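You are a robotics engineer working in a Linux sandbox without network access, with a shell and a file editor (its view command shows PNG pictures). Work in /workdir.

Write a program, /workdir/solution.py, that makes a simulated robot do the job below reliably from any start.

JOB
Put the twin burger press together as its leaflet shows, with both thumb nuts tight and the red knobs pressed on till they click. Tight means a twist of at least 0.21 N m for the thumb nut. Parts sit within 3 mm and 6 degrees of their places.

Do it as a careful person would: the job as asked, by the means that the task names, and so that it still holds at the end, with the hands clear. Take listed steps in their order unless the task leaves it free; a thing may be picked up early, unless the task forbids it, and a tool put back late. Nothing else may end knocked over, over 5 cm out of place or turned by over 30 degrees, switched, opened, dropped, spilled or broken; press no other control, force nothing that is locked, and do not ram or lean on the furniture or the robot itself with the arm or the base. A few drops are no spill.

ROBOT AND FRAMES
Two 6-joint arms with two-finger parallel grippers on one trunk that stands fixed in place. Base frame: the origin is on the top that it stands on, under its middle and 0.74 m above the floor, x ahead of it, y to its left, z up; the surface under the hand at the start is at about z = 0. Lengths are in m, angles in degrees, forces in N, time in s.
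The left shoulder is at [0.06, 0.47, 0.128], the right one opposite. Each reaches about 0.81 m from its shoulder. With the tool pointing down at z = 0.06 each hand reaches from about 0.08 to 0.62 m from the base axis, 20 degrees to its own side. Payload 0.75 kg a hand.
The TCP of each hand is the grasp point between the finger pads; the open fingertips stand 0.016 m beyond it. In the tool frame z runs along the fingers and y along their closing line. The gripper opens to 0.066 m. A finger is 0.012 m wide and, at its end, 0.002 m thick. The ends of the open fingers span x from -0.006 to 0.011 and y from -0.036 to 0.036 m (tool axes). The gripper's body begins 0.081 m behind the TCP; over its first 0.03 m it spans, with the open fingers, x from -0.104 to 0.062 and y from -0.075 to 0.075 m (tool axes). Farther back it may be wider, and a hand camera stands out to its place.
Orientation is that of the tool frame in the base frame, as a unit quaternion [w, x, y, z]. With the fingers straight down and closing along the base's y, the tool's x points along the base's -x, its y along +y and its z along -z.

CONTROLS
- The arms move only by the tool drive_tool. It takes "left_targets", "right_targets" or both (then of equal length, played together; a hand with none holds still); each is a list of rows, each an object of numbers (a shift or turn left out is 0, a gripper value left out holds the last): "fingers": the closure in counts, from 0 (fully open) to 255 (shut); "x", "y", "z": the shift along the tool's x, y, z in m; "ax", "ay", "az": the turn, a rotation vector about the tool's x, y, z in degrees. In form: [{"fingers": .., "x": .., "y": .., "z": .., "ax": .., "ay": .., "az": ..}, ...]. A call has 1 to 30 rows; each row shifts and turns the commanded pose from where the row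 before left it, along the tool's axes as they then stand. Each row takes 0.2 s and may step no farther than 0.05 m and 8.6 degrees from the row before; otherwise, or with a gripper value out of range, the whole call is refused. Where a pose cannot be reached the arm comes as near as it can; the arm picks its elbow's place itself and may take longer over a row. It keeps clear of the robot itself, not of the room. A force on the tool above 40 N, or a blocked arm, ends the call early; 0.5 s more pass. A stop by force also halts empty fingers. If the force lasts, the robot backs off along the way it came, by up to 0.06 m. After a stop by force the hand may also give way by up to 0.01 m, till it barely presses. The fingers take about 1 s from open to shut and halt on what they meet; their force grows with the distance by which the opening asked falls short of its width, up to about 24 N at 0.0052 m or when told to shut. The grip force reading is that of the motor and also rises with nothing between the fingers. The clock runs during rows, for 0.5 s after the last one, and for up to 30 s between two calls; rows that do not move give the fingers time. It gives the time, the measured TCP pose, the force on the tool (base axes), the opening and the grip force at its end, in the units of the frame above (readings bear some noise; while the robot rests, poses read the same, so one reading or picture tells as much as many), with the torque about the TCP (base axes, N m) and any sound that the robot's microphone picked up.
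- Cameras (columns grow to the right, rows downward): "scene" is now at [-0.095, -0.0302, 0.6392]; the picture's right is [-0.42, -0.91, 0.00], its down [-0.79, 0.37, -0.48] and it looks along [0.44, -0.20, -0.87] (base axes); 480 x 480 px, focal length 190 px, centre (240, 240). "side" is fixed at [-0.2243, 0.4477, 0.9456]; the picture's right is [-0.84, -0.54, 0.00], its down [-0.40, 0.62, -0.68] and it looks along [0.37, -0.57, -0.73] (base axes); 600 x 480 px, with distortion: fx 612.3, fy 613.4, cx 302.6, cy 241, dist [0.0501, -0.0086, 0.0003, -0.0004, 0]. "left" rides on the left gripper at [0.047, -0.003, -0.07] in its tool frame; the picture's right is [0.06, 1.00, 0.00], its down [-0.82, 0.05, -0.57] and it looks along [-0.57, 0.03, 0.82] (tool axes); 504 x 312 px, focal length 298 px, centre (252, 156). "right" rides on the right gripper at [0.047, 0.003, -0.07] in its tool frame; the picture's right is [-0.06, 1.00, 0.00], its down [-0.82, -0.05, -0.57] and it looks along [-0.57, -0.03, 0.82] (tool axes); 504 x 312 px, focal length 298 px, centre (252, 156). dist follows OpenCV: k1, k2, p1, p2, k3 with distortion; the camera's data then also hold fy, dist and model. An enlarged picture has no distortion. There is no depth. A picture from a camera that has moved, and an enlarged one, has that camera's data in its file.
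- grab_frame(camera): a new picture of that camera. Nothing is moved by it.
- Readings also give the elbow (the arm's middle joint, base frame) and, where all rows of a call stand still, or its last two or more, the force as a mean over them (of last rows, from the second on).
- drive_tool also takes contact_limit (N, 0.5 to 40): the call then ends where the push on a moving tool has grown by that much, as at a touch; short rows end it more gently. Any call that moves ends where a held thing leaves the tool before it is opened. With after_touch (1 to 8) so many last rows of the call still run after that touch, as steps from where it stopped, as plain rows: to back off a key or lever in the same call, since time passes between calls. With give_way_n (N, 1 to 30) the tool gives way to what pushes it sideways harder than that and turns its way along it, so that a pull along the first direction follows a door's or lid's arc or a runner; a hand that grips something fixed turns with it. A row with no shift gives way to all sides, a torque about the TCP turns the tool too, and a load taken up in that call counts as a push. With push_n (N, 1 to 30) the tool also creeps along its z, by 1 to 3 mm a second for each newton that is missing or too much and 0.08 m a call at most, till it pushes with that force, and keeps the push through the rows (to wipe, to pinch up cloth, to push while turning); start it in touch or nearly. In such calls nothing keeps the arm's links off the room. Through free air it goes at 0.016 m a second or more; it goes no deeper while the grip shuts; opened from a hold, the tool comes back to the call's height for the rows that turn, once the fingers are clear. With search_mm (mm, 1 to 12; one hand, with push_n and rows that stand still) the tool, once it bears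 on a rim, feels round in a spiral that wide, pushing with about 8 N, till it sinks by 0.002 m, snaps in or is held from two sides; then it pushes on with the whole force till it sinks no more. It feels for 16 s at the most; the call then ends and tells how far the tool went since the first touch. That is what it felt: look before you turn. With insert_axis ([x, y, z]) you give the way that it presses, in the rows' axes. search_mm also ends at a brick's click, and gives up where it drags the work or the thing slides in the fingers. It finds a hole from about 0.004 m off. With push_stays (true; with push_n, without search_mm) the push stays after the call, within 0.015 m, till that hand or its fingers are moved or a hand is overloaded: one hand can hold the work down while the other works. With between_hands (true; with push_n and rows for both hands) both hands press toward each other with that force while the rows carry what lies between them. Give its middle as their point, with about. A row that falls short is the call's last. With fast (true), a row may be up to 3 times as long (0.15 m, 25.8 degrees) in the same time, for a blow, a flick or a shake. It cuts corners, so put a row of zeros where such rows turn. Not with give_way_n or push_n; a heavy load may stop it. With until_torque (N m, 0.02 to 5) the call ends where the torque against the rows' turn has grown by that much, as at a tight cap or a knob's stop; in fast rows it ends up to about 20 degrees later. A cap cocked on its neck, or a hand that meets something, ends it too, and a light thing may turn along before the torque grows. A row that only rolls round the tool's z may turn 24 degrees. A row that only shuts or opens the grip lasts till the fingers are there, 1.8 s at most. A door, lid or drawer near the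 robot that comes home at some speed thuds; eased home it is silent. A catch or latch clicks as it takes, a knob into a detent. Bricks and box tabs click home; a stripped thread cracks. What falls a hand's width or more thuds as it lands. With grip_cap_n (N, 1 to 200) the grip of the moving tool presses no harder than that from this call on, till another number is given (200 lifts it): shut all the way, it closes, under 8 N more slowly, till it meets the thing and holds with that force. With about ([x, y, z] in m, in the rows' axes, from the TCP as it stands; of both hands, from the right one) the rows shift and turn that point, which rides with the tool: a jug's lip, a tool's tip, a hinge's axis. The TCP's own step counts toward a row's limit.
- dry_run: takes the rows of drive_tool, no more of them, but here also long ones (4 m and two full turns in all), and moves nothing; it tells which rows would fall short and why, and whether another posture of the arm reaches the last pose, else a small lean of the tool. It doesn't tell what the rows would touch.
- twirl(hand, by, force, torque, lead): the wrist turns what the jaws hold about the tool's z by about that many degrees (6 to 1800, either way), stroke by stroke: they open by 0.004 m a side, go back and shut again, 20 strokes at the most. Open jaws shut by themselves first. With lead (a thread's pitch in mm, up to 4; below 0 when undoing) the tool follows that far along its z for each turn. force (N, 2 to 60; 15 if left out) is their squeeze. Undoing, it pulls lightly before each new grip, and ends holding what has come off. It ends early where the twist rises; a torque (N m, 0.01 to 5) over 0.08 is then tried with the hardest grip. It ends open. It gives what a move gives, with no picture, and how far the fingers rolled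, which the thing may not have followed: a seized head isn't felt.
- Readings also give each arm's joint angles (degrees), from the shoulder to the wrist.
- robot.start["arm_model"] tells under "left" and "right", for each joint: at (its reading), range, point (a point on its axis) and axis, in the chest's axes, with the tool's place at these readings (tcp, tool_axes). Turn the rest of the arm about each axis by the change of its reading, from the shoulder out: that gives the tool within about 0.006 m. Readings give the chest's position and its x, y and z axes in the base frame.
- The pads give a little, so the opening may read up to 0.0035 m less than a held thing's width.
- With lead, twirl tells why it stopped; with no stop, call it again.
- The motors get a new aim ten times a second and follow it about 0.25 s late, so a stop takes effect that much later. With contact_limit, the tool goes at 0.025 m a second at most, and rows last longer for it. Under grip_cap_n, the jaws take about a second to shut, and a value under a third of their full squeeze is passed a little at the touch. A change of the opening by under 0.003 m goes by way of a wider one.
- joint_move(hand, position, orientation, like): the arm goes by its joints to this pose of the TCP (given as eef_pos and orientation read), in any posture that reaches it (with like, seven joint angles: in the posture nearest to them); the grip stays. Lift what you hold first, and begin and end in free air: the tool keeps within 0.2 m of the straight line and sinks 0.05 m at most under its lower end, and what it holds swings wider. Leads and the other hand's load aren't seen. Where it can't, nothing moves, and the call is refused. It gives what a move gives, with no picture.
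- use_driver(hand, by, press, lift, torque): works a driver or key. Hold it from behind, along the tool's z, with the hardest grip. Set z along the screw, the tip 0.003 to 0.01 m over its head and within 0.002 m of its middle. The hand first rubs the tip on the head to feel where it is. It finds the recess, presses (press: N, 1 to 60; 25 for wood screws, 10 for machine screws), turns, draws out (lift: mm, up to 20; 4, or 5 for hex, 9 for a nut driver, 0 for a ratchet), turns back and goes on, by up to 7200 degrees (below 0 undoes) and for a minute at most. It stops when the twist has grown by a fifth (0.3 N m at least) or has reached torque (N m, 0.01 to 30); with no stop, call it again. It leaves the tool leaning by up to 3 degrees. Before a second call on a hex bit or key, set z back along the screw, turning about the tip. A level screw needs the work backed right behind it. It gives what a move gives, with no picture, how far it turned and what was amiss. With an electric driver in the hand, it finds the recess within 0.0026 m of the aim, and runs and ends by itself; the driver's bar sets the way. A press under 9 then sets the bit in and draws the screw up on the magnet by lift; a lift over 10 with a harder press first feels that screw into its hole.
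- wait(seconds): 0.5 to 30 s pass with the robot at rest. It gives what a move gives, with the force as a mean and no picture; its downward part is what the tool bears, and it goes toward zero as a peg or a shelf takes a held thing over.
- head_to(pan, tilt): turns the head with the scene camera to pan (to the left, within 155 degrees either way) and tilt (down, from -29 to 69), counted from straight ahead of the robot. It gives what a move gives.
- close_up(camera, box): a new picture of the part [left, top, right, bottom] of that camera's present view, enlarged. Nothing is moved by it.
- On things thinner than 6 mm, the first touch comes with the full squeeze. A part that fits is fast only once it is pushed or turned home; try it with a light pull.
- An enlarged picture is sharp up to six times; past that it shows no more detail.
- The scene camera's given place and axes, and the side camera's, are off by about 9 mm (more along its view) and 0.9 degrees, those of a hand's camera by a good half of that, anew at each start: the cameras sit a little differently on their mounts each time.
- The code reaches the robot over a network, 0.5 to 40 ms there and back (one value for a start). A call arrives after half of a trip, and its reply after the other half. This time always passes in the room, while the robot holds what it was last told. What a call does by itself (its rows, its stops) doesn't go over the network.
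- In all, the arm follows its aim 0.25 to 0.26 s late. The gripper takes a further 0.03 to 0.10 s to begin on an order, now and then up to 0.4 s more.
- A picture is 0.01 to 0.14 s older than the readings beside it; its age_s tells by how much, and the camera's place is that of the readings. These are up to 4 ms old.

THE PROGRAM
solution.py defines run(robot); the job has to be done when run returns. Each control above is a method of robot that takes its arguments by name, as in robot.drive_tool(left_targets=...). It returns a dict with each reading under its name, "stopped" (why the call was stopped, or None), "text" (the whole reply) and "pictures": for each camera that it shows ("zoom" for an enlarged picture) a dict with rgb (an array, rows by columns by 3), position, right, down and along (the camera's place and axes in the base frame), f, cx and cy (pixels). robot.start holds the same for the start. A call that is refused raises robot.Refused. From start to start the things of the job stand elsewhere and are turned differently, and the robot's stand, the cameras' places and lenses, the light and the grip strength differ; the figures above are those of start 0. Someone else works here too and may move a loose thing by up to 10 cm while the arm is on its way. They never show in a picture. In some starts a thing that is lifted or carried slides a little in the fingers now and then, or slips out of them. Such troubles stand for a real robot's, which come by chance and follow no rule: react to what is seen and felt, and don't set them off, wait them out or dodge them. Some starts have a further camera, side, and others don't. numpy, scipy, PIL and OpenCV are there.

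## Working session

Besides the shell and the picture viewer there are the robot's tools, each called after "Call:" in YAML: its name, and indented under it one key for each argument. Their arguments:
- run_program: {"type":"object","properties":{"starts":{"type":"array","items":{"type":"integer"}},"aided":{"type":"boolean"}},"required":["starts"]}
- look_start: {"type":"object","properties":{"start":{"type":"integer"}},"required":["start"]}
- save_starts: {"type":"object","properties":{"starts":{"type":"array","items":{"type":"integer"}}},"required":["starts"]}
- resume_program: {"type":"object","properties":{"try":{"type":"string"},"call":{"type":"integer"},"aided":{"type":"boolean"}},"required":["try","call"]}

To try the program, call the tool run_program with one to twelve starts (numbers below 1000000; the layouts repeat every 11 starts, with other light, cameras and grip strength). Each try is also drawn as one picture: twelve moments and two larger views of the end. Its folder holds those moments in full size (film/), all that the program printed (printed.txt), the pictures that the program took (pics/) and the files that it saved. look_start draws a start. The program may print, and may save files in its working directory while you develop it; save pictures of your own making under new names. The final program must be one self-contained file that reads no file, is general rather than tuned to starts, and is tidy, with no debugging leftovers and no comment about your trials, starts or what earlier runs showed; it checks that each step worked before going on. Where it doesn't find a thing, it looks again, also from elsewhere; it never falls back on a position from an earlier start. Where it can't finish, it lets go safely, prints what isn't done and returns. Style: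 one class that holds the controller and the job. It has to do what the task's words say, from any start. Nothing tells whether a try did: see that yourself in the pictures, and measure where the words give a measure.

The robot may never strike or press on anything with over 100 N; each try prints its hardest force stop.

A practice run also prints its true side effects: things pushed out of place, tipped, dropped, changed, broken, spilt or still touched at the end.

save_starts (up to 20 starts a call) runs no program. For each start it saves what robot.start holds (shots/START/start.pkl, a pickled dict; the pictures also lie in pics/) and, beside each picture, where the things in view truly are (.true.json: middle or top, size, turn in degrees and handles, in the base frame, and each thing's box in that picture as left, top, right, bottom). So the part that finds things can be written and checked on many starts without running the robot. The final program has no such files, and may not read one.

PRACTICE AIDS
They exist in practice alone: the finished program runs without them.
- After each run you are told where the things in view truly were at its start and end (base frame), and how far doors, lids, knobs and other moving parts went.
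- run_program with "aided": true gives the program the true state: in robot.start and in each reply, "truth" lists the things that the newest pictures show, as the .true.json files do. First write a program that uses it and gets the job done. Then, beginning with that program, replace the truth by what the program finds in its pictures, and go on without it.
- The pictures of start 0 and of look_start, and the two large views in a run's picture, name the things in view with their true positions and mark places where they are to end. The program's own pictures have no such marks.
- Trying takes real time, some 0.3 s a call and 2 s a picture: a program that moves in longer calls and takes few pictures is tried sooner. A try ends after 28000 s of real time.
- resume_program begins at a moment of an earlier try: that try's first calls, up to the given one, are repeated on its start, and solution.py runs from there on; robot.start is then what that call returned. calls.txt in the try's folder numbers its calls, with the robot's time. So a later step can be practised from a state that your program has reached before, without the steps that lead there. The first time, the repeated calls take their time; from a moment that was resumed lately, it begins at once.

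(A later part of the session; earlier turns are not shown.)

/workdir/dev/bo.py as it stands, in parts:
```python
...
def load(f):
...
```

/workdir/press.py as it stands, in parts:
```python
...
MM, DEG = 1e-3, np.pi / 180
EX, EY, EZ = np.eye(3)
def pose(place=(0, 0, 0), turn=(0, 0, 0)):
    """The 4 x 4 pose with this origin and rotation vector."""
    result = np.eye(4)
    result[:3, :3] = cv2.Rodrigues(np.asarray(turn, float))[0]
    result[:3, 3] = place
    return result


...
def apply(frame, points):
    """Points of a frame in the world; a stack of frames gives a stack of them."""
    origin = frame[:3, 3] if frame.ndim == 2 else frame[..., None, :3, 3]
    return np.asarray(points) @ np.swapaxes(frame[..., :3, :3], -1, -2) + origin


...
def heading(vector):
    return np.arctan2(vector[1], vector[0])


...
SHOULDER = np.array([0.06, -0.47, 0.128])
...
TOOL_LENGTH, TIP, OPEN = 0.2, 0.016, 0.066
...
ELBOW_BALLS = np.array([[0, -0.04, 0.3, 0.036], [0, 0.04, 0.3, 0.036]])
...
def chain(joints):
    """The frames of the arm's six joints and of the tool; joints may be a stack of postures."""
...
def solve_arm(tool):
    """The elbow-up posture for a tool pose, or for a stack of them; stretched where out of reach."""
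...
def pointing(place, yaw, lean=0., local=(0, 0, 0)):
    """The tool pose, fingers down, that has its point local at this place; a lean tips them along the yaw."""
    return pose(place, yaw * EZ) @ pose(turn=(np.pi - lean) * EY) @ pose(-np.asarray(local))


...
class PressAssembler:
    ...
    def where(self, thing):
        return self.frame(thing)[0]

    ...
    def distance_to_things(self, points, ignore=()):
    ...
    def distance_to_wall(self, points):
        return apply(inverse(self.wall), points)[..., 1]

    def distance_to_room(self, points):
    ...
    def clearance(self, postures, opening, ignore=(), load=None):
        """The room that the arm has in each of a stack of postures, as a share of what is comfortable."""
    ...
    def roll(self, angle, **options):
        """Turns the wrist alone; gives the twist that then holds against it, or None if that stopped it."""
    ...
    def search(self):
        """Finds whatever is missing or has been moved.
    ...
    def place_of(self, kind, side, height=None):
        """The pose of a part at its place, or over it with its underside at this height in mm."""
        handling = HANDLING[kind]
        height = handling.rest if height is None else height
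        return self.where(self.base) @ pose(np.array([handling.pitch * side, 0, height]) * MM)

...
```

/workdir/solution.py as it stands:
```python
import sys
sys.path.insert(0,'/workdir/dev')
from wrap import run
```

```bash
cd /workdir && cp keep_v5.py solution.py && ls runs/061_start80/state; tail -1 runs/061_start80/log.txt; grep -n ">> do_step\|!!" runs/061_start80/log.txt | head -30; grep -n "choose" runs/061_start80/log.txt | sed -n 1,60p | cut -c1-150; cat src/c_find.py
```

```text
147.pkl
192.pkl
232.pkl
288.pkl
337.pkl
383.pkl
47.pkl
553.pkl
699.pkl
746.pkl
92.pkl
1087 1330.5  errors [ 1.1 -0.  -0.   0.8  0.5 -1.1] [ 3.2 -6.6  2.7] wall 0.1268850515266009 real 1732.0195262432098
40:  47   57.0  >> do_step ring 1
88:  92  110.0  >> do_step ring -1
95:  98  119.3    !! take the ring is not where it was
147: 147  179.4  >> do_step disc -1
196: 192  223.7  >> do_step disc 1
240: 232  266.7  >> do_step plunger 1
303: 288  337.3  >> do_step plunger -1
359: 337  401.7  >> do_step bridge 0
418: 383  464.9  >> do_step nut 1
606: 553  693.2  >> do_step nut -1
772: 699  883.0  >> do_step knob 1
824: 746  936.7  >> do_step knob -1
843: 765  959.6    !! insert there is no room to put the knob in
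883: 802 1001.2    !! insert there is no room to put the knob in
922: 838 1042.1    !! insert there is no room to put the knob in
963: 876 1085.4    !! insert there is no room to put the knob in
1006: 916 1131.7    !! insert there is no room to put the knob in
1048: 955 1176.5    !! insert there is no room to put the knob in
1091: 995 1221.6    !! insert there is no room to put the knob in
1131:1032 1264.2    !! insert there is no room to put the knob in
1171:1069 1307.4    !! insert there is no room to put the knob in
1172:1069 1307.4   !! do_step the knob could not be fitted
22:  16   11.2   choose q [ 63.8   1.   92.5  -5.   95.2 150. ] lean 10 room 3.94
24:  21   19.6   choose q [ 83.8  -5.6 104.6 -17.2  91.3 121.2] lean 20 room 2.25
26:  25   22.8   choose q [ 53.7   5.1  87.5   0.  107.3   0. ] lean 20 room 4.86
28:  29   28.9   choose q [  1.8 -32.7 134.4  30.4  80.9 -97.6] lean 30 room 1.20
31:  33   35.7   choose q [ 70.7  -5.   99.7 -16.   97.4 -53.4] lean 20 room 1.88
33:  34   35.7   choose q [  43.6    1.    92.5    5.    95.2 -150. ] lean 10 room 2.91
43:  49   59.7    choose q [ 38.5  14.5 110.6  -0.   54.9   0. ] lean 0 room 1.70
62:  71   84.1    choose q [ 56.4   1.7 124.7   0.2  53.5 101.6] lean 0 room 0.98
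91:  94  111.2    choose q [ 84.3  -5.9 140.8   0.   63.1   0. ] lean 18 room 1.55
106: 112  132.6    choose q [111.8  -6.3 139.7   0.   58.5   0. ] lean 12 room 2.21
122: 130  156.6    choose q [ 51.6   0.7 127.2  -6.3  63.  -23.2] lean 12 room 1.00
150: 149  180.6    choose q [ 86.5  10.3 119.5   0.   50.2  -0. ] lean 0 room 1.83
163: 165  197.0    choose q [ 47.4  -8.9 132.5  -0.4  55.8 -15.1] lean 1 room 0.49
199: 194  225.2    choose q [86.6 34.2 79.7 -0.  66.  39.8] lean 0 room 0.60
214: 212  244.9    choose q [ 56.4  -0.6 123.4   0.5  56.7 112.9] lean 1 room 0.44
242: 233  266.7    choose q [ 46.6  -6.9 109.5   6.5  85.   39.5] lean 10 room 3.09
249: 239  273.4    choose q [47.1 24.4 87.7  0.  67.9 -0. ] lean 0 room 2.78
268: 260  300.3    choose q [ 56.4  -2.7 120.9   0.1  61.9 123. ] lean 0 room 2.24
306: 290  339.1    choose q [  5.6 -18.3 142.3  -0.   56.1   0. ] lean 0 room 1.82
322: 309  366.5    choose q [ 46.9 -11.4 129.9  -0.1  61.9   5.5] lean 0 room 1.52
361: 338  401.7    choose q [ 46.7  -7.  109.6   6.5  85.   39.4] lean 10 room 3.08
363: 339  401.7   choose q [ 64.3  49.3  52.3  -0.   78.5 -84.4] lean 0 room 1.68
366: 341  403.8    choose q [ 64.3  49.3  52.3  -0.   78.5 -84.4] lean 0 room 1.68
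386: 360  430.7    choose q [ 53.1  -7.8 125.   -0.5  62.6 -42.7] lean 0 room 1.70
421: 385  466.6    choose q [ -3.2   2.3 141.8  -9.4  71.1  -9.3] lean 36 room 0.59
439: 406  492.7    choose q [ 13.7  13.6 124.6 -53.3  44.4 -66.1] lean 36 room 1.01
455: 420  515.1    choose q [ -4.3  16.6 109.3   0.   54.1 -49.7] lean 0 room 1.12
469: 437  533.6    choose q [ 62.2   1.9 108.8  -0.7  69.3 129. ] lean 1 room 1.92
609: 555  695.1    choose q [ -7.4  -2.8 137.   -7.2  48.6 -59.9] lean 6 room 0.98
623: 572  714.4    choose q [ 34.8 -16.4 128.5   2.   73.   19.7] lean 6 room 0.89
775: 701  884.6    choose q [ 21.8   1.9 129.1  -0.   49.    0. ] lean 0 room 1.03
791: 719  905.3    choose q [ 57.1  -6.8 114.3  -0.4  72.9 118.9] lean 1 room 2.39
827: 748  938.4    choose q [  5.2   4.6 125.5  -0.   49.9   0. ] lean 0 room 2.43
842: 765  959.6    choose None
849: 770  962.8     choose q [  5.    4.7 125.9  -0.   49.1   5. ] lean 0 room 2.29
868: 786  984.1    choose q [  5.1   4.9 125.1   0.   50.   -0. ] lean 0 room 2.43
882: 802 1001.2    choose None
889: 807 1004.4     choose q [  5.    4.6 126.   -0.1  48.9   5. ] lean 1 room 2.30
907: 822 1025.0    choose q [  5.1   4.8 125.3  -0.   50.    0. ] lean 0 room 2.43
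921: 838 1042.1    choose None
928: 843 1045.2     choose q [  5.    4.9 125.7  -0.   49.3   5. ] lean 0 room 2.25
948: 860 1068.1    choose q [  5.   5. 125.  -0.  50.   0.] lean 0 room 2.43
962: 876 1085.4    choose None
969: 881 1088.6     choose q [  5.    4.6 126.2  -0.1  48.6   5. ] lean 1 room 2.24
988: 897 1111.0    choose q [  5.1   4.6 125.4   0.   49.9  -0. ] lean 0 room 2.43
1005: 916 1131.7    choose None
1012: 921 1134.9     choose q [  5.    4.7 126.   -0.   48.9   5. ] lean 0 room 2.24
1033: 939 1159.2    choose q [  5.    4.8 125.2   0.   50.    0. ] lean 0 room 2.43
1047: 955 1176.5    choose None
1054: 960 1179.7     choose q [  5.    4.2 126.3  -0.1  48.6   5.1] lean 1 room 2.36
1073: 976 1201.0    choose q [  5.    4.7 125.4   0.   49.9  -0. ] lean 0 room 2.43
1090: 995 1221.6    choose None
1097:1000 1224.8     choose q [  5.    3.8 126.8  -0.2  47.8   5.2] lean 2 room 2.36
1116:1016 1247.0    choose q [  4.9   4.5 125.7   0.   49.8  -0. ] lean 0 room 2.43
1130:1032 1264.2    choose None
1137:1037 1267.4     choose q [  5.    4.5 126.   -0.1  48.9   5. ] lean 1 room 2.31
1156:1053 1290.0    choose q [  5.1   4.8 125.2  -0.   50.    0. ] lean 0 room 2.43
1170:1069 1307.4    choose None
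1178:1074 1310.7    choose q [  4.9   5.3 125.6   0.   49.4   4.9] lean 0 room 2.15
    # ---- finding things on the table ----

    def table_view(self, pictures):
        """Pictures from one viewpoint laid onto the map, and how much each cell shows of each colour."""
        colours, covered = np.ones(GRID.shape, np.float32), np.zeros(GRID.shape[:2], bool)
        for picture in sorted(pictures, key=lambda picture: picture.focal):
            camera = self.camera(picture)[0]
            pixels = self.project(picture, camera, GRID)
            inside = sample(self.open_view(picture), pixels) == 2
            colours[inside] = sample(cv2.GaussianBlur(picture.rgb, (0, 0), 0.8), pixels)[inside]
            covered |= inside
        r, g, b = np.log(colours + 6).transpose(2, 0, 1)
        tones = np.stack([r - g, g - b, g])
        wooden = covered & WORK_AREA & (g > 4)
        if wooden.any():
            wooden &= abs(r - b - np.percentile((r - b)[wooden], 80, method="lower")) < 0.22
            tones -= np.median(tones[:, wooden], 1)[:, None, None]
        warmth, yellow, light = tones
        warmth = np.where(colours[..., 0] > 248, np.maximum(warmth, 0.55 * yellow), warmth)
        hue, grey = warmth - 0.55 * yellow, -1.27 * warmth - 2.34 * yellow

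        def ramp(values, low, high):
            return (np.clip((values - low) / (high - low), 0, 1) * covered).astype(np.float32)

        plain = ramp(abs(hue), 0.3, 0.15)
        return SimpleNamespace(
            eye=camera[:3, 3], covered=covered, light=light, red=ramp(hue, 0.3, 0.6), green=ramp(-hue, 0.08, 0.18),
            pale=plain * ramp(grey, 0.2, 0.65) * ramp(light, -0.6, -0.4), dark=plain * ramp(light, -0.45, -0.65),
            wood=plain * ramp(abs(grey), 0.65, 0.4) * ramp(light, -1.1, -0.8))

    @staticmethod
    def sightings(view, kind):
        """Poses at which the view shows a face of this kind with table around it, the likeliest first."""
        colour, height, size = FACES[kind]
        growth = view.eye[2] / (view.eye[2] - height * MM)
        span = np.arange(-(half := int((np.max(size) + 20) * MM * growth / CELL)), half + 1) * CELL / growth / MM
        x, y = np.meshgrid(span, span, indexing="ij")
        best, yaws, table = np.zeros((3, *view.covered.shape), np.float32)
        for yaw in np.arange(0, np.pi, 4 * DEG) if np.ndim(size) else [0]:
            if np.ndim(size):
                along, across = x * np.cos(yaw) + y * np.sin(yaw), y * np.cos(yaw) - x * np.sin(yaw)
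                gap = np.maximum(abs(along) - size[0], abs(across) - size[1])
            else:
                gap = abs(np.hypot(x, y) - size) - 3 if kind == "ring" else np.hypot(x, y) - size
            face, margin = ((cells / cells.sum()).astype(np.float32) for cells in (gap < -1.2, abs(gap - 7) < 4))
            score = cv2.filter2D(getattr(view, colour), -1, face - margin, borderType=cv2.BORDER_CONSTANT)
            better = score > best
            best[better], yaws[better] = score[better], yaw
            table[better] = cv2.filter2D(view.wood, -1, margin)[better]
        peaks = (best == cv2.dilate(best, np.ones((21, 21)))) & (table > 0.3) & WORK_AREA
        peaks &= best > (0.25 if kind in ("ring", "base") else 0.42)
        peaks &= cv2.blur(np.float32(view.covered), (int(1.2 * half),) * 2) > 0.9
        if kind in ("disc", "plunger"):
            detail = cv2.blur(abs(cv2.Laplacian(cv2.GaussianBlur(view.light, (0, 0), 1), -1)), (20, 20))
            peaks &= (detail > 0.006) == (kind == "plunger")
        peaks = sorted(map(tuple, np.argwhere(peaks)), key=lambda peak: -best[peak])[:6]
        return [pose((view.eye + (GRID[peak] - view.eye) / growth) * [1, 1, 0], yaws[peak] * EZ) for peak in peaks]

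    def missing(self):
        return [thing for thing in [self.base] + self.parts if thing.pose is None]

    def find(self, pictures):
        """Seeks the missing things anywhere on the table in these pictures; True if none is left."""
        view, sightings = self.table_view(pictures), {}
        for thing in self.missing():
            if thing.kind not in sightings:
                sightings[thing.kind] = self.sightings(view, thing.kind)
            while thing.pose is None and sightings[thing.kind]:
                frame = sightings[thing.kind].pop(0)
                if thing.last_seen is not None and frame[:3, 0] @ thing.last_seen[:3, 0] < 0:
                    frame = frame @ pose(turn=np.pi * EZ)
                cell = tuple(((frame[:3, 3] - GRID[0, 0]) / CELL)[:2].astype(int))
                foreign = thing.last_seen is not None and self.clutter is not None and self.clutter[cell]
                if foreign or self.distance_to_things(frame[:3, 3] + 5 * MM * EZ) < 10 * MM:
                    continue
                for shift in (0, 15, -15, 30, -30, 45, -45) if thing.kind == "bridge" else (0,):
                    self.put(thing, None, frame @ pose(shift * MM * EX), LYING)
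                    if self.fit(pictures, thing, 8 * MM, CERTAIN[thing.kind]):
                        break
                    thing.pose = None
        return not self.missing()

    def unexplained(self, pictures, part):
        """How much each cell of the map shows a blot of a part's colour and size that no known thing explains."""
        view, colour = self.table_view(pictures), FACES[part.kind][0]
        shade = getattr(view, colour) * (self.distance_to_wall(GRID) > 0.025) * WORK_AREA
        for thing in self.known():
            if thing is not part and (colour == FACES[thing.kind][0] or (colour == "pale" and thing is self.base)):
                shade[self.covered_by(thing, view.eye, 4 * MM)] = 0
        size = body_of(part.shape)[1] / CELL
        return cv2.GaussianBlur(shade, (0, 0), 0.45 * size) - cv2.GaussianBlur(shade, (0, 0), 1.4 * size), view.eye

    def blots(self, pictures, part):
        """The spots at which a part may have come to rest, the likeliest first. On the press a ring shows no blot."""
        score, eye = self.unexplained(pictures, part)
        peaks = (score == cv2.dilate(score, np.ones((25, 25)))) & (score > 0.2)
        peaks &= ndimage.binary_erosion(WORK_AREA, iterations=20)
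        spots = []
        if part.kind == "ring" and self.base.pose is not None:
            spots = apply(self.where(self.base), [[x * MM, 0, 0.033] for x in POSTS + SEATS])
            spots = [spot for spot in spots if np.linalg.norm((spot - part.last_seen[:3, 3])[:2]) < 0.07]
        for cell in GRID[peaks][np.argsort(-score[peaks])]:
            ray = cell + np.arange(0.2, 0.01, -0.002)[:, None] * (eye - cell) / eye[2]
            borne = self.distance_to_things(ray - 0.014 * EZ) < 0.003
            if self.distance_to_room(ray).min() > 0.005:
                spots.append(ray[borne.argmax() if borne.any() else -1])
        return spots

    @staticmethod
    def behind(image, eye, points):
        """What an image on the map shows in the cells that these points hide from the eye."""
        shadows = eye + (points - eye) * eye[2] / (eye[2] - points[..., 2:])
        cells = np.moveaxis((shadows - GRID[0, 0])[..., :2], -1, 0) / CELL
        return ndimage.map_coordinates(image, cells, order=0, mode="nearest")

    def covered_by(self, thing, eye, margin):
        """The cells of the map that a thing hides from this eye."""
        frame = self.where(thing)
        cells = np.linalg.norm(GRID - frame[:3, 3], axis=-1) < 0.25
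        cells[cells] = self.blocked(thing.shape, apply(inverse(frame), GRID[cells]), apply(inverse(frame), eye), margin)
        return cells

    def table_unchanged(self):
        """Forgets the things in whose place the head now sees bare table; True if there is none.

        The rings mirror the table and are left to the hand camera.
        """
        view = self.table_view(self.head_pictures(1, 1))
        gone = [thing for thing in self.known() if thing.carrier is None and thing.kind != "ring"
                and (view.wood - getattr(view, FACES[thing.kind][0]))[self.covered_by(thing, view.eye, 0)].mean() > 0.6]
        for thing in gone:
            self.forget(thing)
        return not gone

    def zoom(self, camera, picture, pixels, margin):
        """An enlarged picture round these pixels, with a margin given in pixels."""
        middle, half = (pixels.max(0) + pixels.min(0)) / 2, np.ptp(pixels, axis=0) / 2 + margin
        half = picture.size / 2 * np.clip((2 * half / picture.size).max(), 0.25, 1)
        middle = np.clip(middle, half, picture.size - half)
        reply = self.call("close_up", camera=camera, box=np.r_[middle - half, middle + half].tolist())
        return self.develop(reply["pictures"]["zoom"], camera == "right")

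    def head_pictures(self, rows=2, columns=3):
        """The work area seen from the head, in enlarged tiles."""
        xs, ys = np.linspace(-0.05, 0.6, rows + 1), np.linspace(-0.66, 0.22, columns + 1)
        tiles = [list(itertools.product(xs[i:i + 2], ys[j:j + 2], [0])) for i, j in np.ndindex(rows, columns)]
        overview = self.first_survey[0]
        camera = self.camera(overview)[0]
        return [self.zoom("scene", overview, self.project(overview, camera, tile), 3) for tile in tiles]

    def hand_pictures(self, *things):
        """A picture from the hand, and enlarged ones of those of the things that are small in it."""
        moved = abs(self.posture() - self.seen_from)
        self.covariance[JOINTS, JOINTS] += np.diag((0.004 * moved + 0.002 * moved[:3].max() + 0.03 * DEG) ** 2)
        self.seen_from = self.posture()
        pictures = [self.develop(self.call("grab_frame", camera="right")["pictures"]["right"], True)]
        for thing in things:
            pixels = self.outline(pictures[0], thing, self.open_view(pictures[0])).pixels
            if len(pixels) and (np.ptp(pixels, axis=0) < 0.6 * pictures[0].size).all():
                pictures.append(self.zoom("right", pictures[0], pixels, 20))
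        return pictures

    def map_room(self, margin=0.):
        """From the survey: the wall beside the table, and the distance to whatever else stands on it."""
        view = self.table_view(self.first_survey)
        x, y, rows = GRID[..., 0], GRID[..., 1], abs(MAP_X - 0.4) < 0.22
        steps = ndimage.gaussian_filter(view.wood, (8, 2), order=(0, 1)) * (abs(SHOULDER[1] - y - 0.15) < 0.1)
        slope, table_edge = stats.theilslopes(MAP_Y[steps[rows].argmax(1)], MAP_X[rows], method="joint")[:2]
        self.wall = pose((table_edge - 0.015 + margin) * EY, slope * EZ)
        if self.clutter is None:
            self.clutter = view.covered & (view.wood < 0.3) & (x > 0.08) & (self.distance_to_wall(GRID) > 0.035)
            self.clutter &= np.hypot(x - SHOULDER[0], y - SHOULDER[1]) > 0.17
        for thing in self.known():
            if thing.carrier is None:
                self.clutter &= ~self.covered_by(thing, view.eye, 10 * MM)
        clutter = ndimage.binary_opening(self.clutter, iterations=3)
        clutter = ndimage.binary_fill_holes(np.pad(clutter, ((0, 1), (0, 0)), constant_values=True))[:-1]
        patches, _ = ndimage.label(clutter)
        leaflets = clutter & (np.bincount(patches.ravel())[patches] * CELL ** 2 > 0.008) & (x > 0.42)
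        ceiling = np.where(leaflets, 0.012 + 2.1 * CELL * np.cumsum(leaflets, 0), 1)[::4, ::4]
        floor, filled, layers = GRID[::4, ::4], clutter[::4, ::4], []
        for height in np.arange(0, 0.36, VOXEL):
            filled = filled & self.behind(clutter, view.eye, floor + height * EZ)
            layers.append(filled & (height < np.minimum(ceiling, 0.275)))
        self.room = (ndimage.distance_transform_edt(~np.dstack(layers)) - 0.5) * VOXEL
```

```bash
cd /workdir && cat > dev/x80.py <<'E'
import sys,pickle
sys.path[:0]=['/workdir','/workdir/dev']
from press import *
np.set_printoptions(suppress=True,linewidth=200,precision=3)
st=pickle.load(open('runs/061_start80/state/746.pkl','rb'))
A=PressAssembler.__new__(PressAssembler);A.__dict__.update(st)
print('wall',A.wall[:3,3],heading(A.wall[:3,0])/DEG,A.distance_to_wall(SHOULDER))
place=A.place_of('knob',-1,115+13)
for rise in (0,.02,.041):
    t=pose(rise*EZ)@place@pointing(0,0,0,TIP*EZ)
    q=solve_arm(t);fr=chain(q)
    b=apply(fr[1],ELBOW_BALLS[:,:3])
    print(q/DEG,'balls',b,'wall gap',A.distance_to_wall(b)-ELBOW_BALLS[:,3], 'clear',A.clearance(q,.044))
    print('  room',A.distance_to_room(t[:3,3]),'things',A.distance_to_things(t[:3,3]))
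pl=A.fitted['plunger',-1];print(A.where(pl))
for k,p in A.fitted.items(): print(k,p.pose[:3,3]/MM)
E
python3 dev/x80.py; grep -n "ELBOW" src_v4/*.py; for r in runs/05*_start* runs/061*; do [ -f $r/log.txt ] && echo $r $(tail -1 $r/log.txt | grep -o "wall [0-9.]*"| cut -c1-11); done | tail -30
```

```text
wall [-0.    -0.598 -0.   ] 0.9878582674669 0.12689482754401887
[ 47.01  -16.881 124.009  -0.042  72.857 -49.717] balls [[ 0.03  -0.561  0.415]
 [-0.029 -0.506  0.415]] wall gap [0.    0.056] clear 0.03577074527636182
src_v4/a_head.py:205:ELBOW_BALLS = np.array([[0, -0.03, 0.3, 0.036], [0, 0.03, 0.3, 0.036]])
src_v4/d_move.py:48:        back = (self.distance_to_wall(apply(frames[1], ELBOW_BALLS[:, :3])) - ELBOW_BALLS[:, 3]).min(-1)
runs/050_start15 wall 0.1331
runs/051_start15 wall 0.1326
runs/052_start15 wall 0.1335
runs/053_start15 wall 0.1334
runs/054_start15 wall 0.1335
runs/055_start15 wall 0.1336
runs/056_start77 wall 0.1336
runs/057_start13 wall 0.1775
runs/058_start13 wall 0.1775
runs/059_start67 wall 0.1285
runs/059_start68 wall 0.1788
runs/059_start70 wall 0.1337
runs/061_start78 wall 0.1309
runs/061_start79 wall 0.1780
runs/061_start80 wall 0.1268
runs/061_start83 wall 0.1817Traceback (most recent call last):
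  File "/workdir/dev/x80.py", line 14, in <module>
    print('  room',A.distance_to_room(t[:3,3]),'things',A.distance_to_things(t[:3,3]))
                   ~~~~~~~~~~~~~~~~~~^^^^^^^^^
  File "/workdir/press.py", line 825, in distance_to_room
    nearest = np.minimum(nearest, ndimage.map_coordinates(self.room, cells, order=1, mode="nearest"))
                                  ~~~~~~~~~~~~~~~~~~~~~~~^^^^^^^^^^^^^^^^^^^^^^^^^^^^^^^^^^^^^^^^^^^
    raise RuntimeError('input and output rank must be > 0')
RuntimeError: input and output rank must be > 0
```

```bash
cd /workdir && cat > dev/elb.py <<'E'
import sys,pickle,glob,re,os
sys.path[:0]=['/workdir','/workdir/dev']
from press import *
np.set_printoptions(suppress=True,linewidth=200,precision=1)
rows=[]
for r in sorted(glob.glob('runs/*/raw.pkl')):
    d=os.path.dirname(r)
    try:
        last=open(d+'/log.txt').read().strip().split('\n')[-1]
        w=float(re.search(r'wall \[?(-?[0-9.]+)',last).group(1))
    except Exception as e: continue
    if w<0: w=-w-0.47
    raw=pickle.load(open(r,'rb'))
    W=-0.47-(0.13 if w<0.155 else 0.18)
    best=[]
    for n,c,k,rep in raw:
        if 'right_joint angles' not in rep or c!='drive_tool': continue
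        j=np.array(rep['right_joint angles'])*DEG
        q=j[[0,1,3,4,5,6]] if len(j)==7 else j
        el=np.array(rep['right_elbow'])
        T=pose(rep['right_eef_pos'],Rotation.from_quat(np.roll(rep['right_orientation'],-1)).as_rotvec())
        q=solve_arm(T);fr=chain(q)
        b=apply(fr[1],np.array([[0,-.03,.3],[0,.03,.3]]))
        g=(b[:,1]-W).min()-.036
        best.append((g,n,q/DEG,rep['stopped'],rep['right_contact_force']))
    if not best: continue
    best.sort(key=lambda x:x[0])
    g,n,q,s,f=best[0]
    if g<.022: print(d[5:],f'w {w:.3f} gap {g/MM:.1f} call {n}',q,f,(s or '')[:70], 'n<15mm',sum(x[0]<.015 for x in best))
E
python3 dev/elb.py
```

```text
009_start7 w 0.193 gap 12.0 call 29 [ 39.9 -34.5 128.8  -0.3  65.5   0.2] [2.3, 1.4, 1.9]  n<15mm 1
009_start8 w 0.175 gap 7.7 call 30 [ 70.7 -26.5 123.5  -0.   63.   -1. ] [2.0, 2.4, 2.0]  n<15mm 1
010_start2 w 0.169 gap 6.9 call 301 [ 35.2 -40.6 135.6  -3.9  83.2  29.4] [1.5, 0.6, 0.5]  n<15mm 1
010_start4 w 0.139 gap -6.9 call 30 [ 36.  -25.8 122.8  19.4  75.3 -72.2] [1.0, 0.7, 1.7]  n<15mm 1
010_start8 w 0.175 gap 5.8 call 30 [ 70.5 -27.  123.7  -0.2  62.7   0.4] [1.5, 2.0, 1.9]  n<15mm 2
014_start20 w 0.133 gap 9.3 call 378 [ 35.4 -20.3 138.6  -3.1  60.  -99.2] [2.8, 1.2, 0.1]  n<15mm 1
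014_start22 w 0.133 gap 6.1 call 359 [ 59.8 -16.3 139.2  15.1  65.9  52.6] [1.9, 1.8, -1.0]  n<15mm 4
014_start23 w 0.119 gap 12.0 call 265 [ 35.4 -19.3 124.    5.4  93.1  14.2] [2.1, 1.7, 0.2]  n<15mm 2
014_start24 w 0.173 gap 4.3 call 332 [ 36.  -40.8 135.1  -3.5  84.   20.4] [2.5, 1.3, 2.0]  n<15mm 5
014_start25 w 0.136 gap -1.6 call 672 [ 37.1 -23.3 128.   -1.6  74.5 -62.6] [-0.3, 1.2, -2.4]  n<15mm 90
014_start26 w 0.130 gap -8.8 call 265 [ 69.8 -19.2 124.6   6.6  91.9   9.3] [-0.1, 0.3, -1.7]  n<15mm 20
014_start27 w 0.184 gap -3.5 call 395 [ 50.6 -33.7 132.2  -6.   86.    2.2] [2.1, 1.4, 0.4]  n<15mm 10
014_start29 w 0.193 gap -2.5 call 30 [ 41.1 -38.9 131.2  -0.8  67.1   0.5] [2.4, 1.9, 1.7]  n<15mm 1
014_start30 w 0.172 gap 15.4 call 723 [ 43.6 -31.1 142.8  -0.5  66.4  -1.4] [2.2, 2.4, 1.2]  n<15mm 0
014_start31 w 0.125 gap 12.5 call 29 [ 19.3 -32.5 127.3  13.   68.8 -40.5] [2.1, 1.1, 1.5]  n<15mm 1
026_start33 w 0.134 gap 4.7 call 320 [ 60.  -16.6 139.4  14.8  65.9  51.9] [2.1, 3.4, 0.0]  n<15mm 4
026_start34 w 0.125 gap 14.9 call 291 [  23.1  -25.9  141.1   15.1   77.3 -131.9] [3.2, 1.1, 1.0]  n<15mm 2
026_start36 w 0.136 gap 1.2 call 659 [ 36.7 -22.5 127.2  -1.5  75.2 -49.4] [0.9, 0.6, -1.2]  n<15mm 100
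026_start37 w 0.142 gap -8.0 call 30 [ 35.  -26.7 124.6  19.4  76.6 -73.9] [3.9, 3.1, 0.5]  n<15mm 13
026_start38 w 0.172 gap 16.6 call 321 [ 43.9 -30.6 141.3  -2.1  79.9  15.6] [2.7, 2.0, 0.4]  n<15mm 0
026_start41 w 0.175 gap 14.4 call 728 [ 43.8 -31.3 143.5  -0.6  66.   -2.1] [1.1, 1.8, 1.0]  n<15mm 1
026_start42 w 0.133 gap 9.8 call 433 [  35.   -20.3  138.6   -3.    60.2 -101. ] [1.8, 2.6, -0.1]  n<15mm 2
026_start43 w 0.145 gap -11.6 call 29 [ 54.2 -21.2 115.2  -0.6  76.    0.5] [2.2, 2.4, 2.0]  n<15mm 8
027_start44 w 0.121 gap 8.8 call 276 [ 20.  -33.7 131.5  -0.9  79.9   0.6] [2.4, 0.2, 0.7]  n<15mm 4
027_start45 w 0.131 gap 12.5 call 279 [  33.   -20.2  135.3    7.2   82.4 -157.8] [0.0, 1.1, -3.7]  n<15mm 9
027_start47 w 0.125 gap -0.9 call 674 [ 36.4 -23.5 128.1  -1.1  74.8 -66.4] [0.9, 1.4, -2.5]  n<15mm 100
027_start48 w 0.131 gap 10.7 call 487 [ 51.2 -16.  143.3 -25.4  47.6 -86.7] [0.3, -0.3, -2.0]  n<15mm 4
027_start50 w 0.185 gap 0.3 call 29 [ 38.4 -40.1 131.8   0.2  67.5  -0.2] [1.8, 1.5, 1.0]  n<15mm 1
027_start52 w 0.167 gap 16.8 call 751 [ 43.6 -30.7 143.2  -0.2  65.6   7.7] [2.8, 1.6, 0.0]  n<15mm 0
027_start53 w 0.131 gap 1.3 call 314 [  45.4  -19.6  107.6   -3.6   90.5 -120.9] [2.2, 1.9, 1.7]  n<15mm 16
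027_start54 w 0.125 gap 7.6 call 29 [ 33.7 -21.6 119.6  19.2  73.7 -69.8] [2.5, 1.7, 0.0]  n<15mm 2
027_start55 w 0.148 gap -11.3 call 30 [ 34.4 -28.4 122.1  10.2  76.1 -32.8] [-0.7, 0.0, 0.7]  n<15mm 8
028_start53 w 0.129 gap 8.7 call 572 [163.2 -40.6 137.2  -9.   90.5 139.3] [-2.0, 1.3, 0.4]  n<15mm 1
031_start56 w 0.133 gap 13.6 call 304 [  31.2  -20.6  125.6    7.3   92.1 -159. ] [2.7, 2.8, 0.8]  n<15mm 2
031_start58 w 0.129 gap -0.8 call 663 [ 35.9 -23.6 127.4  -0.5  75.8 -95.2] [1.5, 0.5, -1.9]  n<15mm 111
031_start59 w 0.133 gap 0.7 call 269 [ 78.6 -17.3 128.5   0.3  86.3 170. ] [-0.7, 1.7, -1.1]  n<15mm 9
031_start63 w 0.181 gap 6.3 call 337 [ 82.1 -26.7 144.3  -0.3  61.4  -6.8] [0.2, 4.0, -0.6]  n<15mm 2
031_start64 w 0.127 gap 13.7 call 246 [ 16.7 -36.6 133.8  -2.8  81.1  -1.5] [2.0, 1.5, 1.4]  n<15mm 1
031_start65 w 0.136 gap 10.2 call 770 [ 28.8 -23.5 140.1  10.4  65.3  51.6] [2.7, 3.3, -0.2]  n<15mm 2
031_start66 w 0.128 gap 14.3 call 306 [ 20.  -30.1 139.4  -1.9  70.   50.9] [-1.6, -0.3, 1.0]  n<15mm 4
037_start1 w 0.133 gap 6.7 call 385 [ 20.4 -34.4 148.1  14.   63.8 -76.7] [1.3, 0.6, -3.0]  n<15mm 17
037_start2 w 0.174 gap 14.7 call 550 [  77.6  -24.8  112.1   -3.4   91.5 -102.9] [0.3, 2.0, 0.9]  n<15mm 1
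037_start3 w 0.128 gap -1.2 call 763 [ 35.5 -24.  128.1  -0.6  74.7 -91.1] [0.8, 0.2, -2.5]  n<15mm 96
037_start4 w 0.134 gap 0.2 call 387 [ 77.8 -17.4 128.6   0.8  86.1 170. ] [0.3, 0.4, -1.9]  n<15mm 7
038_start10 w 0.136 gap 5.5 call 545 [ 35.2 -21.7 128.1   4.9  81.9   1.9] [2.6, 1.2, 0.0]  n<15mm 6
038_start8 w 0.177 gap 11.6 call 863 [ 45.  -31.6 144.9  -0.1  65.    8.2] [2.1, 2.3, 0.3]  n<15mm 1
038_start9 w 0.129 gap 8.9 call 424 [ 35.  -20.6 139.   -3.3  59.8 -79.9] [1.8, 1.5, 0.6]  n<15mm 1
048_start11 w 0.127 gap 17.1 call 880 [ 41.6 -15.9 121.7  -1.2  73.5 -61.8] [0.9, 0.4, -1.8]  n<15mm 0
048_start12 w 0.131 gap 8.0 call 333 [ 60.9 -15.8 124.5  -7.5  77.3 129.3] [-1.1, -0.4, -0.8]  n<15mm 9
048_start13 w 0.178 gap 16.2 call 1119 [ 35.8 -36.2 138.4  -3.3  86.4  -0.4] [2.6, 0.9, 1.6]  n<15mm 0
048_start14 w 0.128 gap 0.3 call 796 [ 35.9 -23.2 127.1  -0.5  75.1 -59.1] [0.3, 1.1, -1.6]  n<15mm 88
048_start15 w 0.133 gap 4.3 call 309 [ 78.4 -16.6 131.8   0.5  81.7 170.7] [0.1, 2.9, 1.0]  n<15mm 11
048_start18 w 0.182 gap 9.9 call 1435 [101.  -25.8 111.5   3.4  90.   91.7] [0.0, 2.7, 1.3]  n<15mm 16
052_start15 w 0.134 gap 11.2 call 523 [ 70.4 -14.9 101.3   5.   93.7 121.3] [0.8, 3.0, 1.7]  n<15mm 2
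053_start15 w 0.133 gap -1.0 call 797 [151.7 -28.8  95.    3.5 113.   46.2] [-1.9, 1.0, 2.0]  n<15mm 34
054_start15 w 0.134 gap 7.5 call 682 [ 89.1 -16.7 100.    4.7 106.4   2.9] [0.6, 2.3, 1.7]  n<15mm 5
055_start15 w 0.134 gap 9.9 call 660 [  86.9  -16.   131.8  -14.3   70.1 -132.1] [-0.1, 1.9, 0.2]  n<15mm 2
059_start70 w 0.134 gap 11.4 call 386 [ 72.7 -14.9 121.1   4.7  91.6   2.3] [1.1, 2.7, 0.4]  n<15mm 1
061_start78 w 0.131 gap 16.4 call 315 [  29.8  -20.2  134.9    9.1   82.7 -152.1] [0.3, -0.7, 0.9]  n<15mm 0
061_start80 w 0.127 gap 1.0 call 700 [ 35.9 -23.  127.4  -1.5  75.7 -59.5] [1.4, 1.9, -2.0]  n<15mm 99
```

```bash
cd /workdir && cat > dev/elb2.py <<'E'
import sys,pickle,glob,re,os
sys.path[:0]=['/workdir','/workdir/dev']
from press import *
np.set_printoptions(suppress=True,linewidth=200,precision=1)
for r in sorted(glob.glob('runs/*/raw.pkl')):
    raw=[x for x in pickle.load(open(r,'rb')) if x[1]=='drive_tool' and 'right_targets' in x[2]]
    for i,(n,c,k,rep) in enumerate(raw):
        s=rep['stopped'] or ''
        if ('force' in s or 'block' in s) and i:
            p=raw[i-1][3]
            T=pose(p['right_eef_pos'],Rotation.from_quat(np.roll(p['right_orientation'],-1)).as_rotvec())
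            row=int(re.search(r'row (\d+)',s).group(1))
            out=[]
            for x in k['right_targets'][:row]:
                T=T@pose([x.get(a,0) for a in 'xyz'],np.array([x.get('a'+a,0) for a in 'xyz'])*DEG)
                q=solve_arm(T);b=apply(chain(q)[1],np.array([[0,-.03,.3],[0,.03,.3]]))
                out.append((round(((b[:,1]+.6).min()-.036)/MM),(q/DEG).round()))
            if min(o[0] for o in out)<25:
                print(r,n,s[:90]);print('   ',out[-3:],rep['right_contact_force'],rep['right_joint angles']);print(rep['text'][-400:])
E
python3 dev/elb2.py; grep -n "force\|TIGHT" runs/053_start15/log.txt | head
```

```text
runs/014_start21/raw.pkl 30 stopped in row 11 (right hand): the arm was blocked (upper arm on something outside); the 
    [(-41, array([ 59., -28., 122.,  -1.,  67.,   1.])), (-49, array([ 59., -30., 125.,  -1.,  65.,   1.])), (-54, array([ 59., -31., 126.,  -1.,  64.,   1.]))] [-0.9, -1.8, -1.4] [58.3, -23.1, 0.0, 119.2, -0.5, 69.1, 0.1]
 of: [170.0, -170.0]
the right upper arm leant on something, up to 74 N
chest position: [-0.0003, 0.0002, 0.128]
chest axes: [[1.0, 0.0, 0.0], [0.0, 1.0, 0.0], [0.0, 0.0, 1.0]]
head pan, tilt: [-30.0, 54.1]
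hardest press of base, trunk or arm so far: 73 N
stops so far: 1
stopped in row 11 (right hand): the arm was blocked (upper arm on something outside); the commanded pose is now the measured one
runs/014_start21/raw.pkl 51 stopped in row 11 (right hand): the arm was blocked (upper arm on something outside); the 
    [(-40, array([ 59., -28., 123.,  -0.,  67.,   0.])), (-48, array([ 59., -30., 125.,  -0.,  65.,   0.])), (-54, array([ 59., -31., 127.,  -0.,  63.,   0.]))] [-0.7, -0.3, -2.0] [58.2, -23.1, 0.0, 119.4, -0.5, 69.0, -0.3]
70.0, -170.0]
the right upper arm leant on something, up to 53 N
chest position: [-0.0003, 0.0002, 0.128]
chest axes: [[1.0, 0.0, 0.0], [0.0, 1.0, -0.0001], [0.0, 0.0001, 1.0]]
head pan, tilt: [-30.0, 54.1]
hardest press of base, trunk or arm so far: 73 N
stops so far: 2
stopped in row 11 (right hand): the arm was blocked (upper arm on something outside); the commanded pose is now the measured one
runs/014_start21/raw.pkl 72 stopped in row 11 (right hand): the arm was blocked (upper arm on something outside); the 
    [(-41, array([ 59., -28., 123.,  -1.,  67.,   1.])), (-49, array([ 59., -30., 125.,  -1.,  65.,   1.])), (-54, array([ 59., -31., 127.,  -1.,  63.,   1.]))] [-0.4, -2.1, -1.8] [58.2, -23.1, 0.0, 119.4, -0.5, 69.2, 0.0]
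 of: [170.0, -170.0]
the right upper arm leant on something, up to 46 N
chest position: [-0.0003, 0.0002, 0.128]
chest axes: [[1.0, 0.0, 0.0], [0.0, 1.0, 0.0], [0.0, 0.0, 1.0]]
head pan, tilt: [-30.0, 54.1]
hardest press of base, trunk or arm so far: 73 N
stops so far: 3
stopped in row 11 (right hand): the arm was blocked (upper arm on something outside); the commanded pose is now the measured one
runs/027_start55/raw.pkl 29 stopped in row 9 (right hand): the arm was blocked; the commanded pose is now the measured
    [(-17, array([ 35., -30., 123.,  10.,  76., -33.])), (-21, array([ 33., -34., 126.,  12.,  73., -37.])), (-24, array([ 32., -36., 129.,  13.,  71., -40.]))] [-0.8, -2.4, -1.2] [34.4, -28.3, 0.0, 122.1, 10.3, 76.1, -32.9]
41, -0.5209, 0.4199]
right joints allow a turn about the tool's z of: [200.0, -140.0]
the right upper arm leant on something, up to 24 N
chest position: [0.0002, 0.0, 0.1281]
chest axes: [[1.0, -0.0001, 0.0001], [0.0001, 1.0, -0.0001], [-0.0001, 0.0001, 1.0]]
head pan, tilt: [-29.9, 53.9]
stops so far: 1
stopped in row 9 (right hand): the arm was blocked; the commanded pose is now the measured one
runs/027_start55/raw.pkl 50 stopped in row 9 (right hand): the arm was blocked; the commanded pose is now the measured
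    [(-17, array([ 35., -30., 123.,  10.,  76., -33.])), (-22, array([ 33., -34., 126.,  12.,  73., -37.])), (-25, array([ 32., -36., 129.,  12.,  71., -40.]))] [-0.6, -1.8, -2.3] [34.5, -28.2, 0.0, 121.7, 10.1, 76.6, -32.6]
014, -0.521, 0.4209]
right joints allow a turn about the tool's z of: [200.0, -140.0]
the right upper arm leant on something, up to 24 N
chest position: [0.0002, 0.0, 0.1281]
chest axes: [[1.0, -0.0001, 0.0001], [0.0001, 1.0, -0.0001], [-0.0001, 0.0001, 1.0]]
head pan, tilt: [-29.9, 53.9]
stops so far: 2
stopped in row 9 (right hand): the arm was blocked; the commanded pose is now the measured one
runs/027_start55/raw.pkl 71 stopped in row 11 (right hand): the arm was blocked (upper arm on something outside); the 
    [(-23, array([ 32., -36., 129.,  13.,  72., -40.])), (-25, array([ 31., -37., 130.,  13.,  70., -42.])), (-25, array([ 31., -37., 130.,  13.,  70., -42.]))] [-0.5, -1.8, -1.5] [32.2, -29.5, 0.0, 126.7, 11.8, 72.8, -38.1]
0]
the right upper arm leant on something, up to 39 N
chest position: [0.0001, 0.0, 0.1281]
chest axes: [[1.0, -0.0002, 0.0001], [0.0002, 1.0, -0.0001], [-0.0001, 0.0001, 1.0]]
head pan, tilt: [-29.9, 53.9]
hardest press of base, trunk or arm so far: 33 N
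stops so far: 3
stopped in row 11 (right hand): the arm was blocked (upper arm on something outside); the commanded pose is now the measured one
runs/053_start15/raw.pkl 798 stopped in row 12 (right hand): the arm was blocked (upper arm on something outside); the 
    [(-4, array([162., -48., 113.,   4., 115.,  33.])), (-6, array([162., -50., 114.,   4., 115.,  33.])), (-6, array([162., -50., 114.,   4., 115.,  33.]))] [-1.9, -4.9, -0.8] [163.1, -45.3, 0.0, 113.8, -0.3, 114.8, 26.6]
, -210.0]
the right upper arm leant on something, up to 54 N
chest position: [-0.0001, 0.0, 0.128]
chest axes: [[1.0, 0.0, 0.0001], [0.0, 1.0, -0.0003], [-0.0001, 0.0003, 1.0]]
head pan, tilt: [-29.9, 53.9]
hardest press of base, trunk or arm so far: 53 N
stops so far: 1
stopped in row 12 (right hand): the arm was blocked (upper arm on something outside); the commanded pose is now the measured one
1702:1767 3367.7     TIGHT way -0.48 to [254.6 -10.6 240. ]
1895:1958 3809.1      TIGHT way -13.86 to [ -68.7 -439.2  253.6]
```

```bash
cd /workdir && awk '{printf "%s", ($4=="drive_tool"?"d":$4=="grab_frame"?"G":$4=="close_up"?"c":$4=="dry_run"?"?":"J"); if (NR%100==0) printf "  %s %s\n",$1,$2}' runs/060_start78/calls.txt; echo; awk '{printf "%s", ($4=="drive_tool"?"d":$4=="grab_frame"?"G":$4=="close_up"?"c":$4=="dry_run"?"?":"J"); if (NR%100==0) printf "  %s %s\n",$1,$2}' runs/061_start78/calls.txt; echo; grep ">> do_step" runs/061_start78/log.txt; ls runs/060_start78/pics | wc -l;  ls runs/060_start78/pics | tail -8
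```

```text
ddJGccccccdGcdGc?dGc?dGc?dGc?dGc?ddGc?dGcd?ddGccdGcdddddddddddG?dGdGdddddddGdddGcd?dGccdGcdddddddddG  100 127.7
c?dGcdGcdddddddddddddGcdddGcd?dGccdGcddddddddddGc?dGccdGccdddddddddGccdddGcd?dGccdGcdddddddddddddGc?  200 234.7
dGcdddddddddddd?dGccdGcdddddddGc?ddGccdGccddddGccdddGc?dGccd??ddGccdGcddddddddddddG?dddGdGdddddddddd  300 367.7
GcdGcddddddddGcddGcddddddddddGcdGcddddddddGcdddGcd?ddGccdGcdddddccccccc?dGccd???????????????????????  400 445.6
????????????????????????????????????????????????????????????????????????????????????????????????????  500 448.2
??????????????????????????????dGccdGcddddddddddGc?dGcdddddddd?ddGccdGcdddddddddG?dGcdGcddddddddGcddd  600 547.6
Gc?dGcc?d?ddGcdGdddddddG?dGdGdddddddddGdGdddGddGdddddddddddddddddddddGddGdddddddddGddGdddddddddddGdd  700 671.6
GdddddddddddGdddGd?dGccdGcddddddddGc?ddGcdGcdddddddddddGcdddGcdddddGcdddddddGcdddddddddGcddddddddddG  800 803.8
cdddddddddddGcddddddddddddGcddddddddddddddddddddddddGcddddddddddddddddGcd?dGccdGcdddddddddddGc?dGcdd  900 925.8
ddddddd?dGccdGcdddddddGc?dGcdGcddddGcdddGcddddddGcddddddGcdddddGcdddddddddddGcddddddddGcdddddGcddddd  1000 1057.7
ddddddddddddddddddGcdddddddddddGcd?dGccdGcdddddddddGc?dGccdGccdddddddddGcd?dGccdGcdddddddddGc?dGccdG  1100 1180.3
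ccddddddddGcddddd
ddJGccccccdGcdGc?dGc?dGc?dGc?dGc?ddGc?dGcd?ddGccdGcddddddddddG?dGdGdddddddddddddGddGdddddddGdGdddddd  100 128.1
ddddddGdddGcd?dGccdGcddddddddddG?dGcdGcdddddddGcdddGcd?dGccdGcddddddddGc?dGcdddddddddddd?dGccdGcdddd  200 242.5
dddddGc?dGccdGccddddddGccdddGcd?dGccdGcddddddccccccc?dGccd?dGccdGcddddddddGc?ddGccdGccddddGccdddGc?d  300 348.7
Gccd??ddGccdGcddddddddddG?dddGdGdddddddddGcdGdddddddGcddGdddddddddddGcdGcdddddddddddGcddddGcd?ddGccd  400 481.4
GcddddddddddddddG?dGcdGcddddddddddddGcdddGc?dGccd?dGccdGcddddddddddGdGdddddd?dGcc?d?ddGcdGdddddddG?d  500 609.0
GdGdddddddddddGdGddddddddddddddddddddddGdddGd?dGccdGcdddddddGc?ddGcdGcddddddGcdddGcdddddddddddGcdddd  600 736.8
ddGcddddddddddGcddddddddddGcdddddddGcddddddddGcdddddddddddddddddddddddddGcdddddddddddddddddGcd?dGccd  700 867.3
GcdddddddddddGc?dGcddddddddd?dGccdGcdddddddGc?dGcdGcdddddGcdddGcddddddddddGcddddddGcddddddddGcdddddd  800 993.3
GcddddGcddddddddGcdddddddddddGcdddddddddddddddGcd?dGccdGcdddddddGc?dGccdGccdddddddddGccdddddGcd?dGcc  900 1116.8
dGcdddddddddGc?dGccdGccdddddddGccdddddGcddddd
  41   50.1  >> do_step ring -1
 112  141.0  >> do_step ring 1
 153  189.5  >> do_step disc -1
 230  272.3  >> do_step disc 1
 298  344.6  >> do_step plunger 1
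 392  468.8  >> do_step plunger -1
 443  536.1  >> do_step bridge 0
 544  665.1  >> do_step nut 1
 693  858.4  >> do_step nut -1
 848 1055.0  >> do_step knob 1
 894 1108.3  >> do_step knob -1
570
991_right.json
991_right.png
992_zoom.json
992_zoom.png
996_right.json
996_right.png
997_zoom.json
997_zoom.png
```

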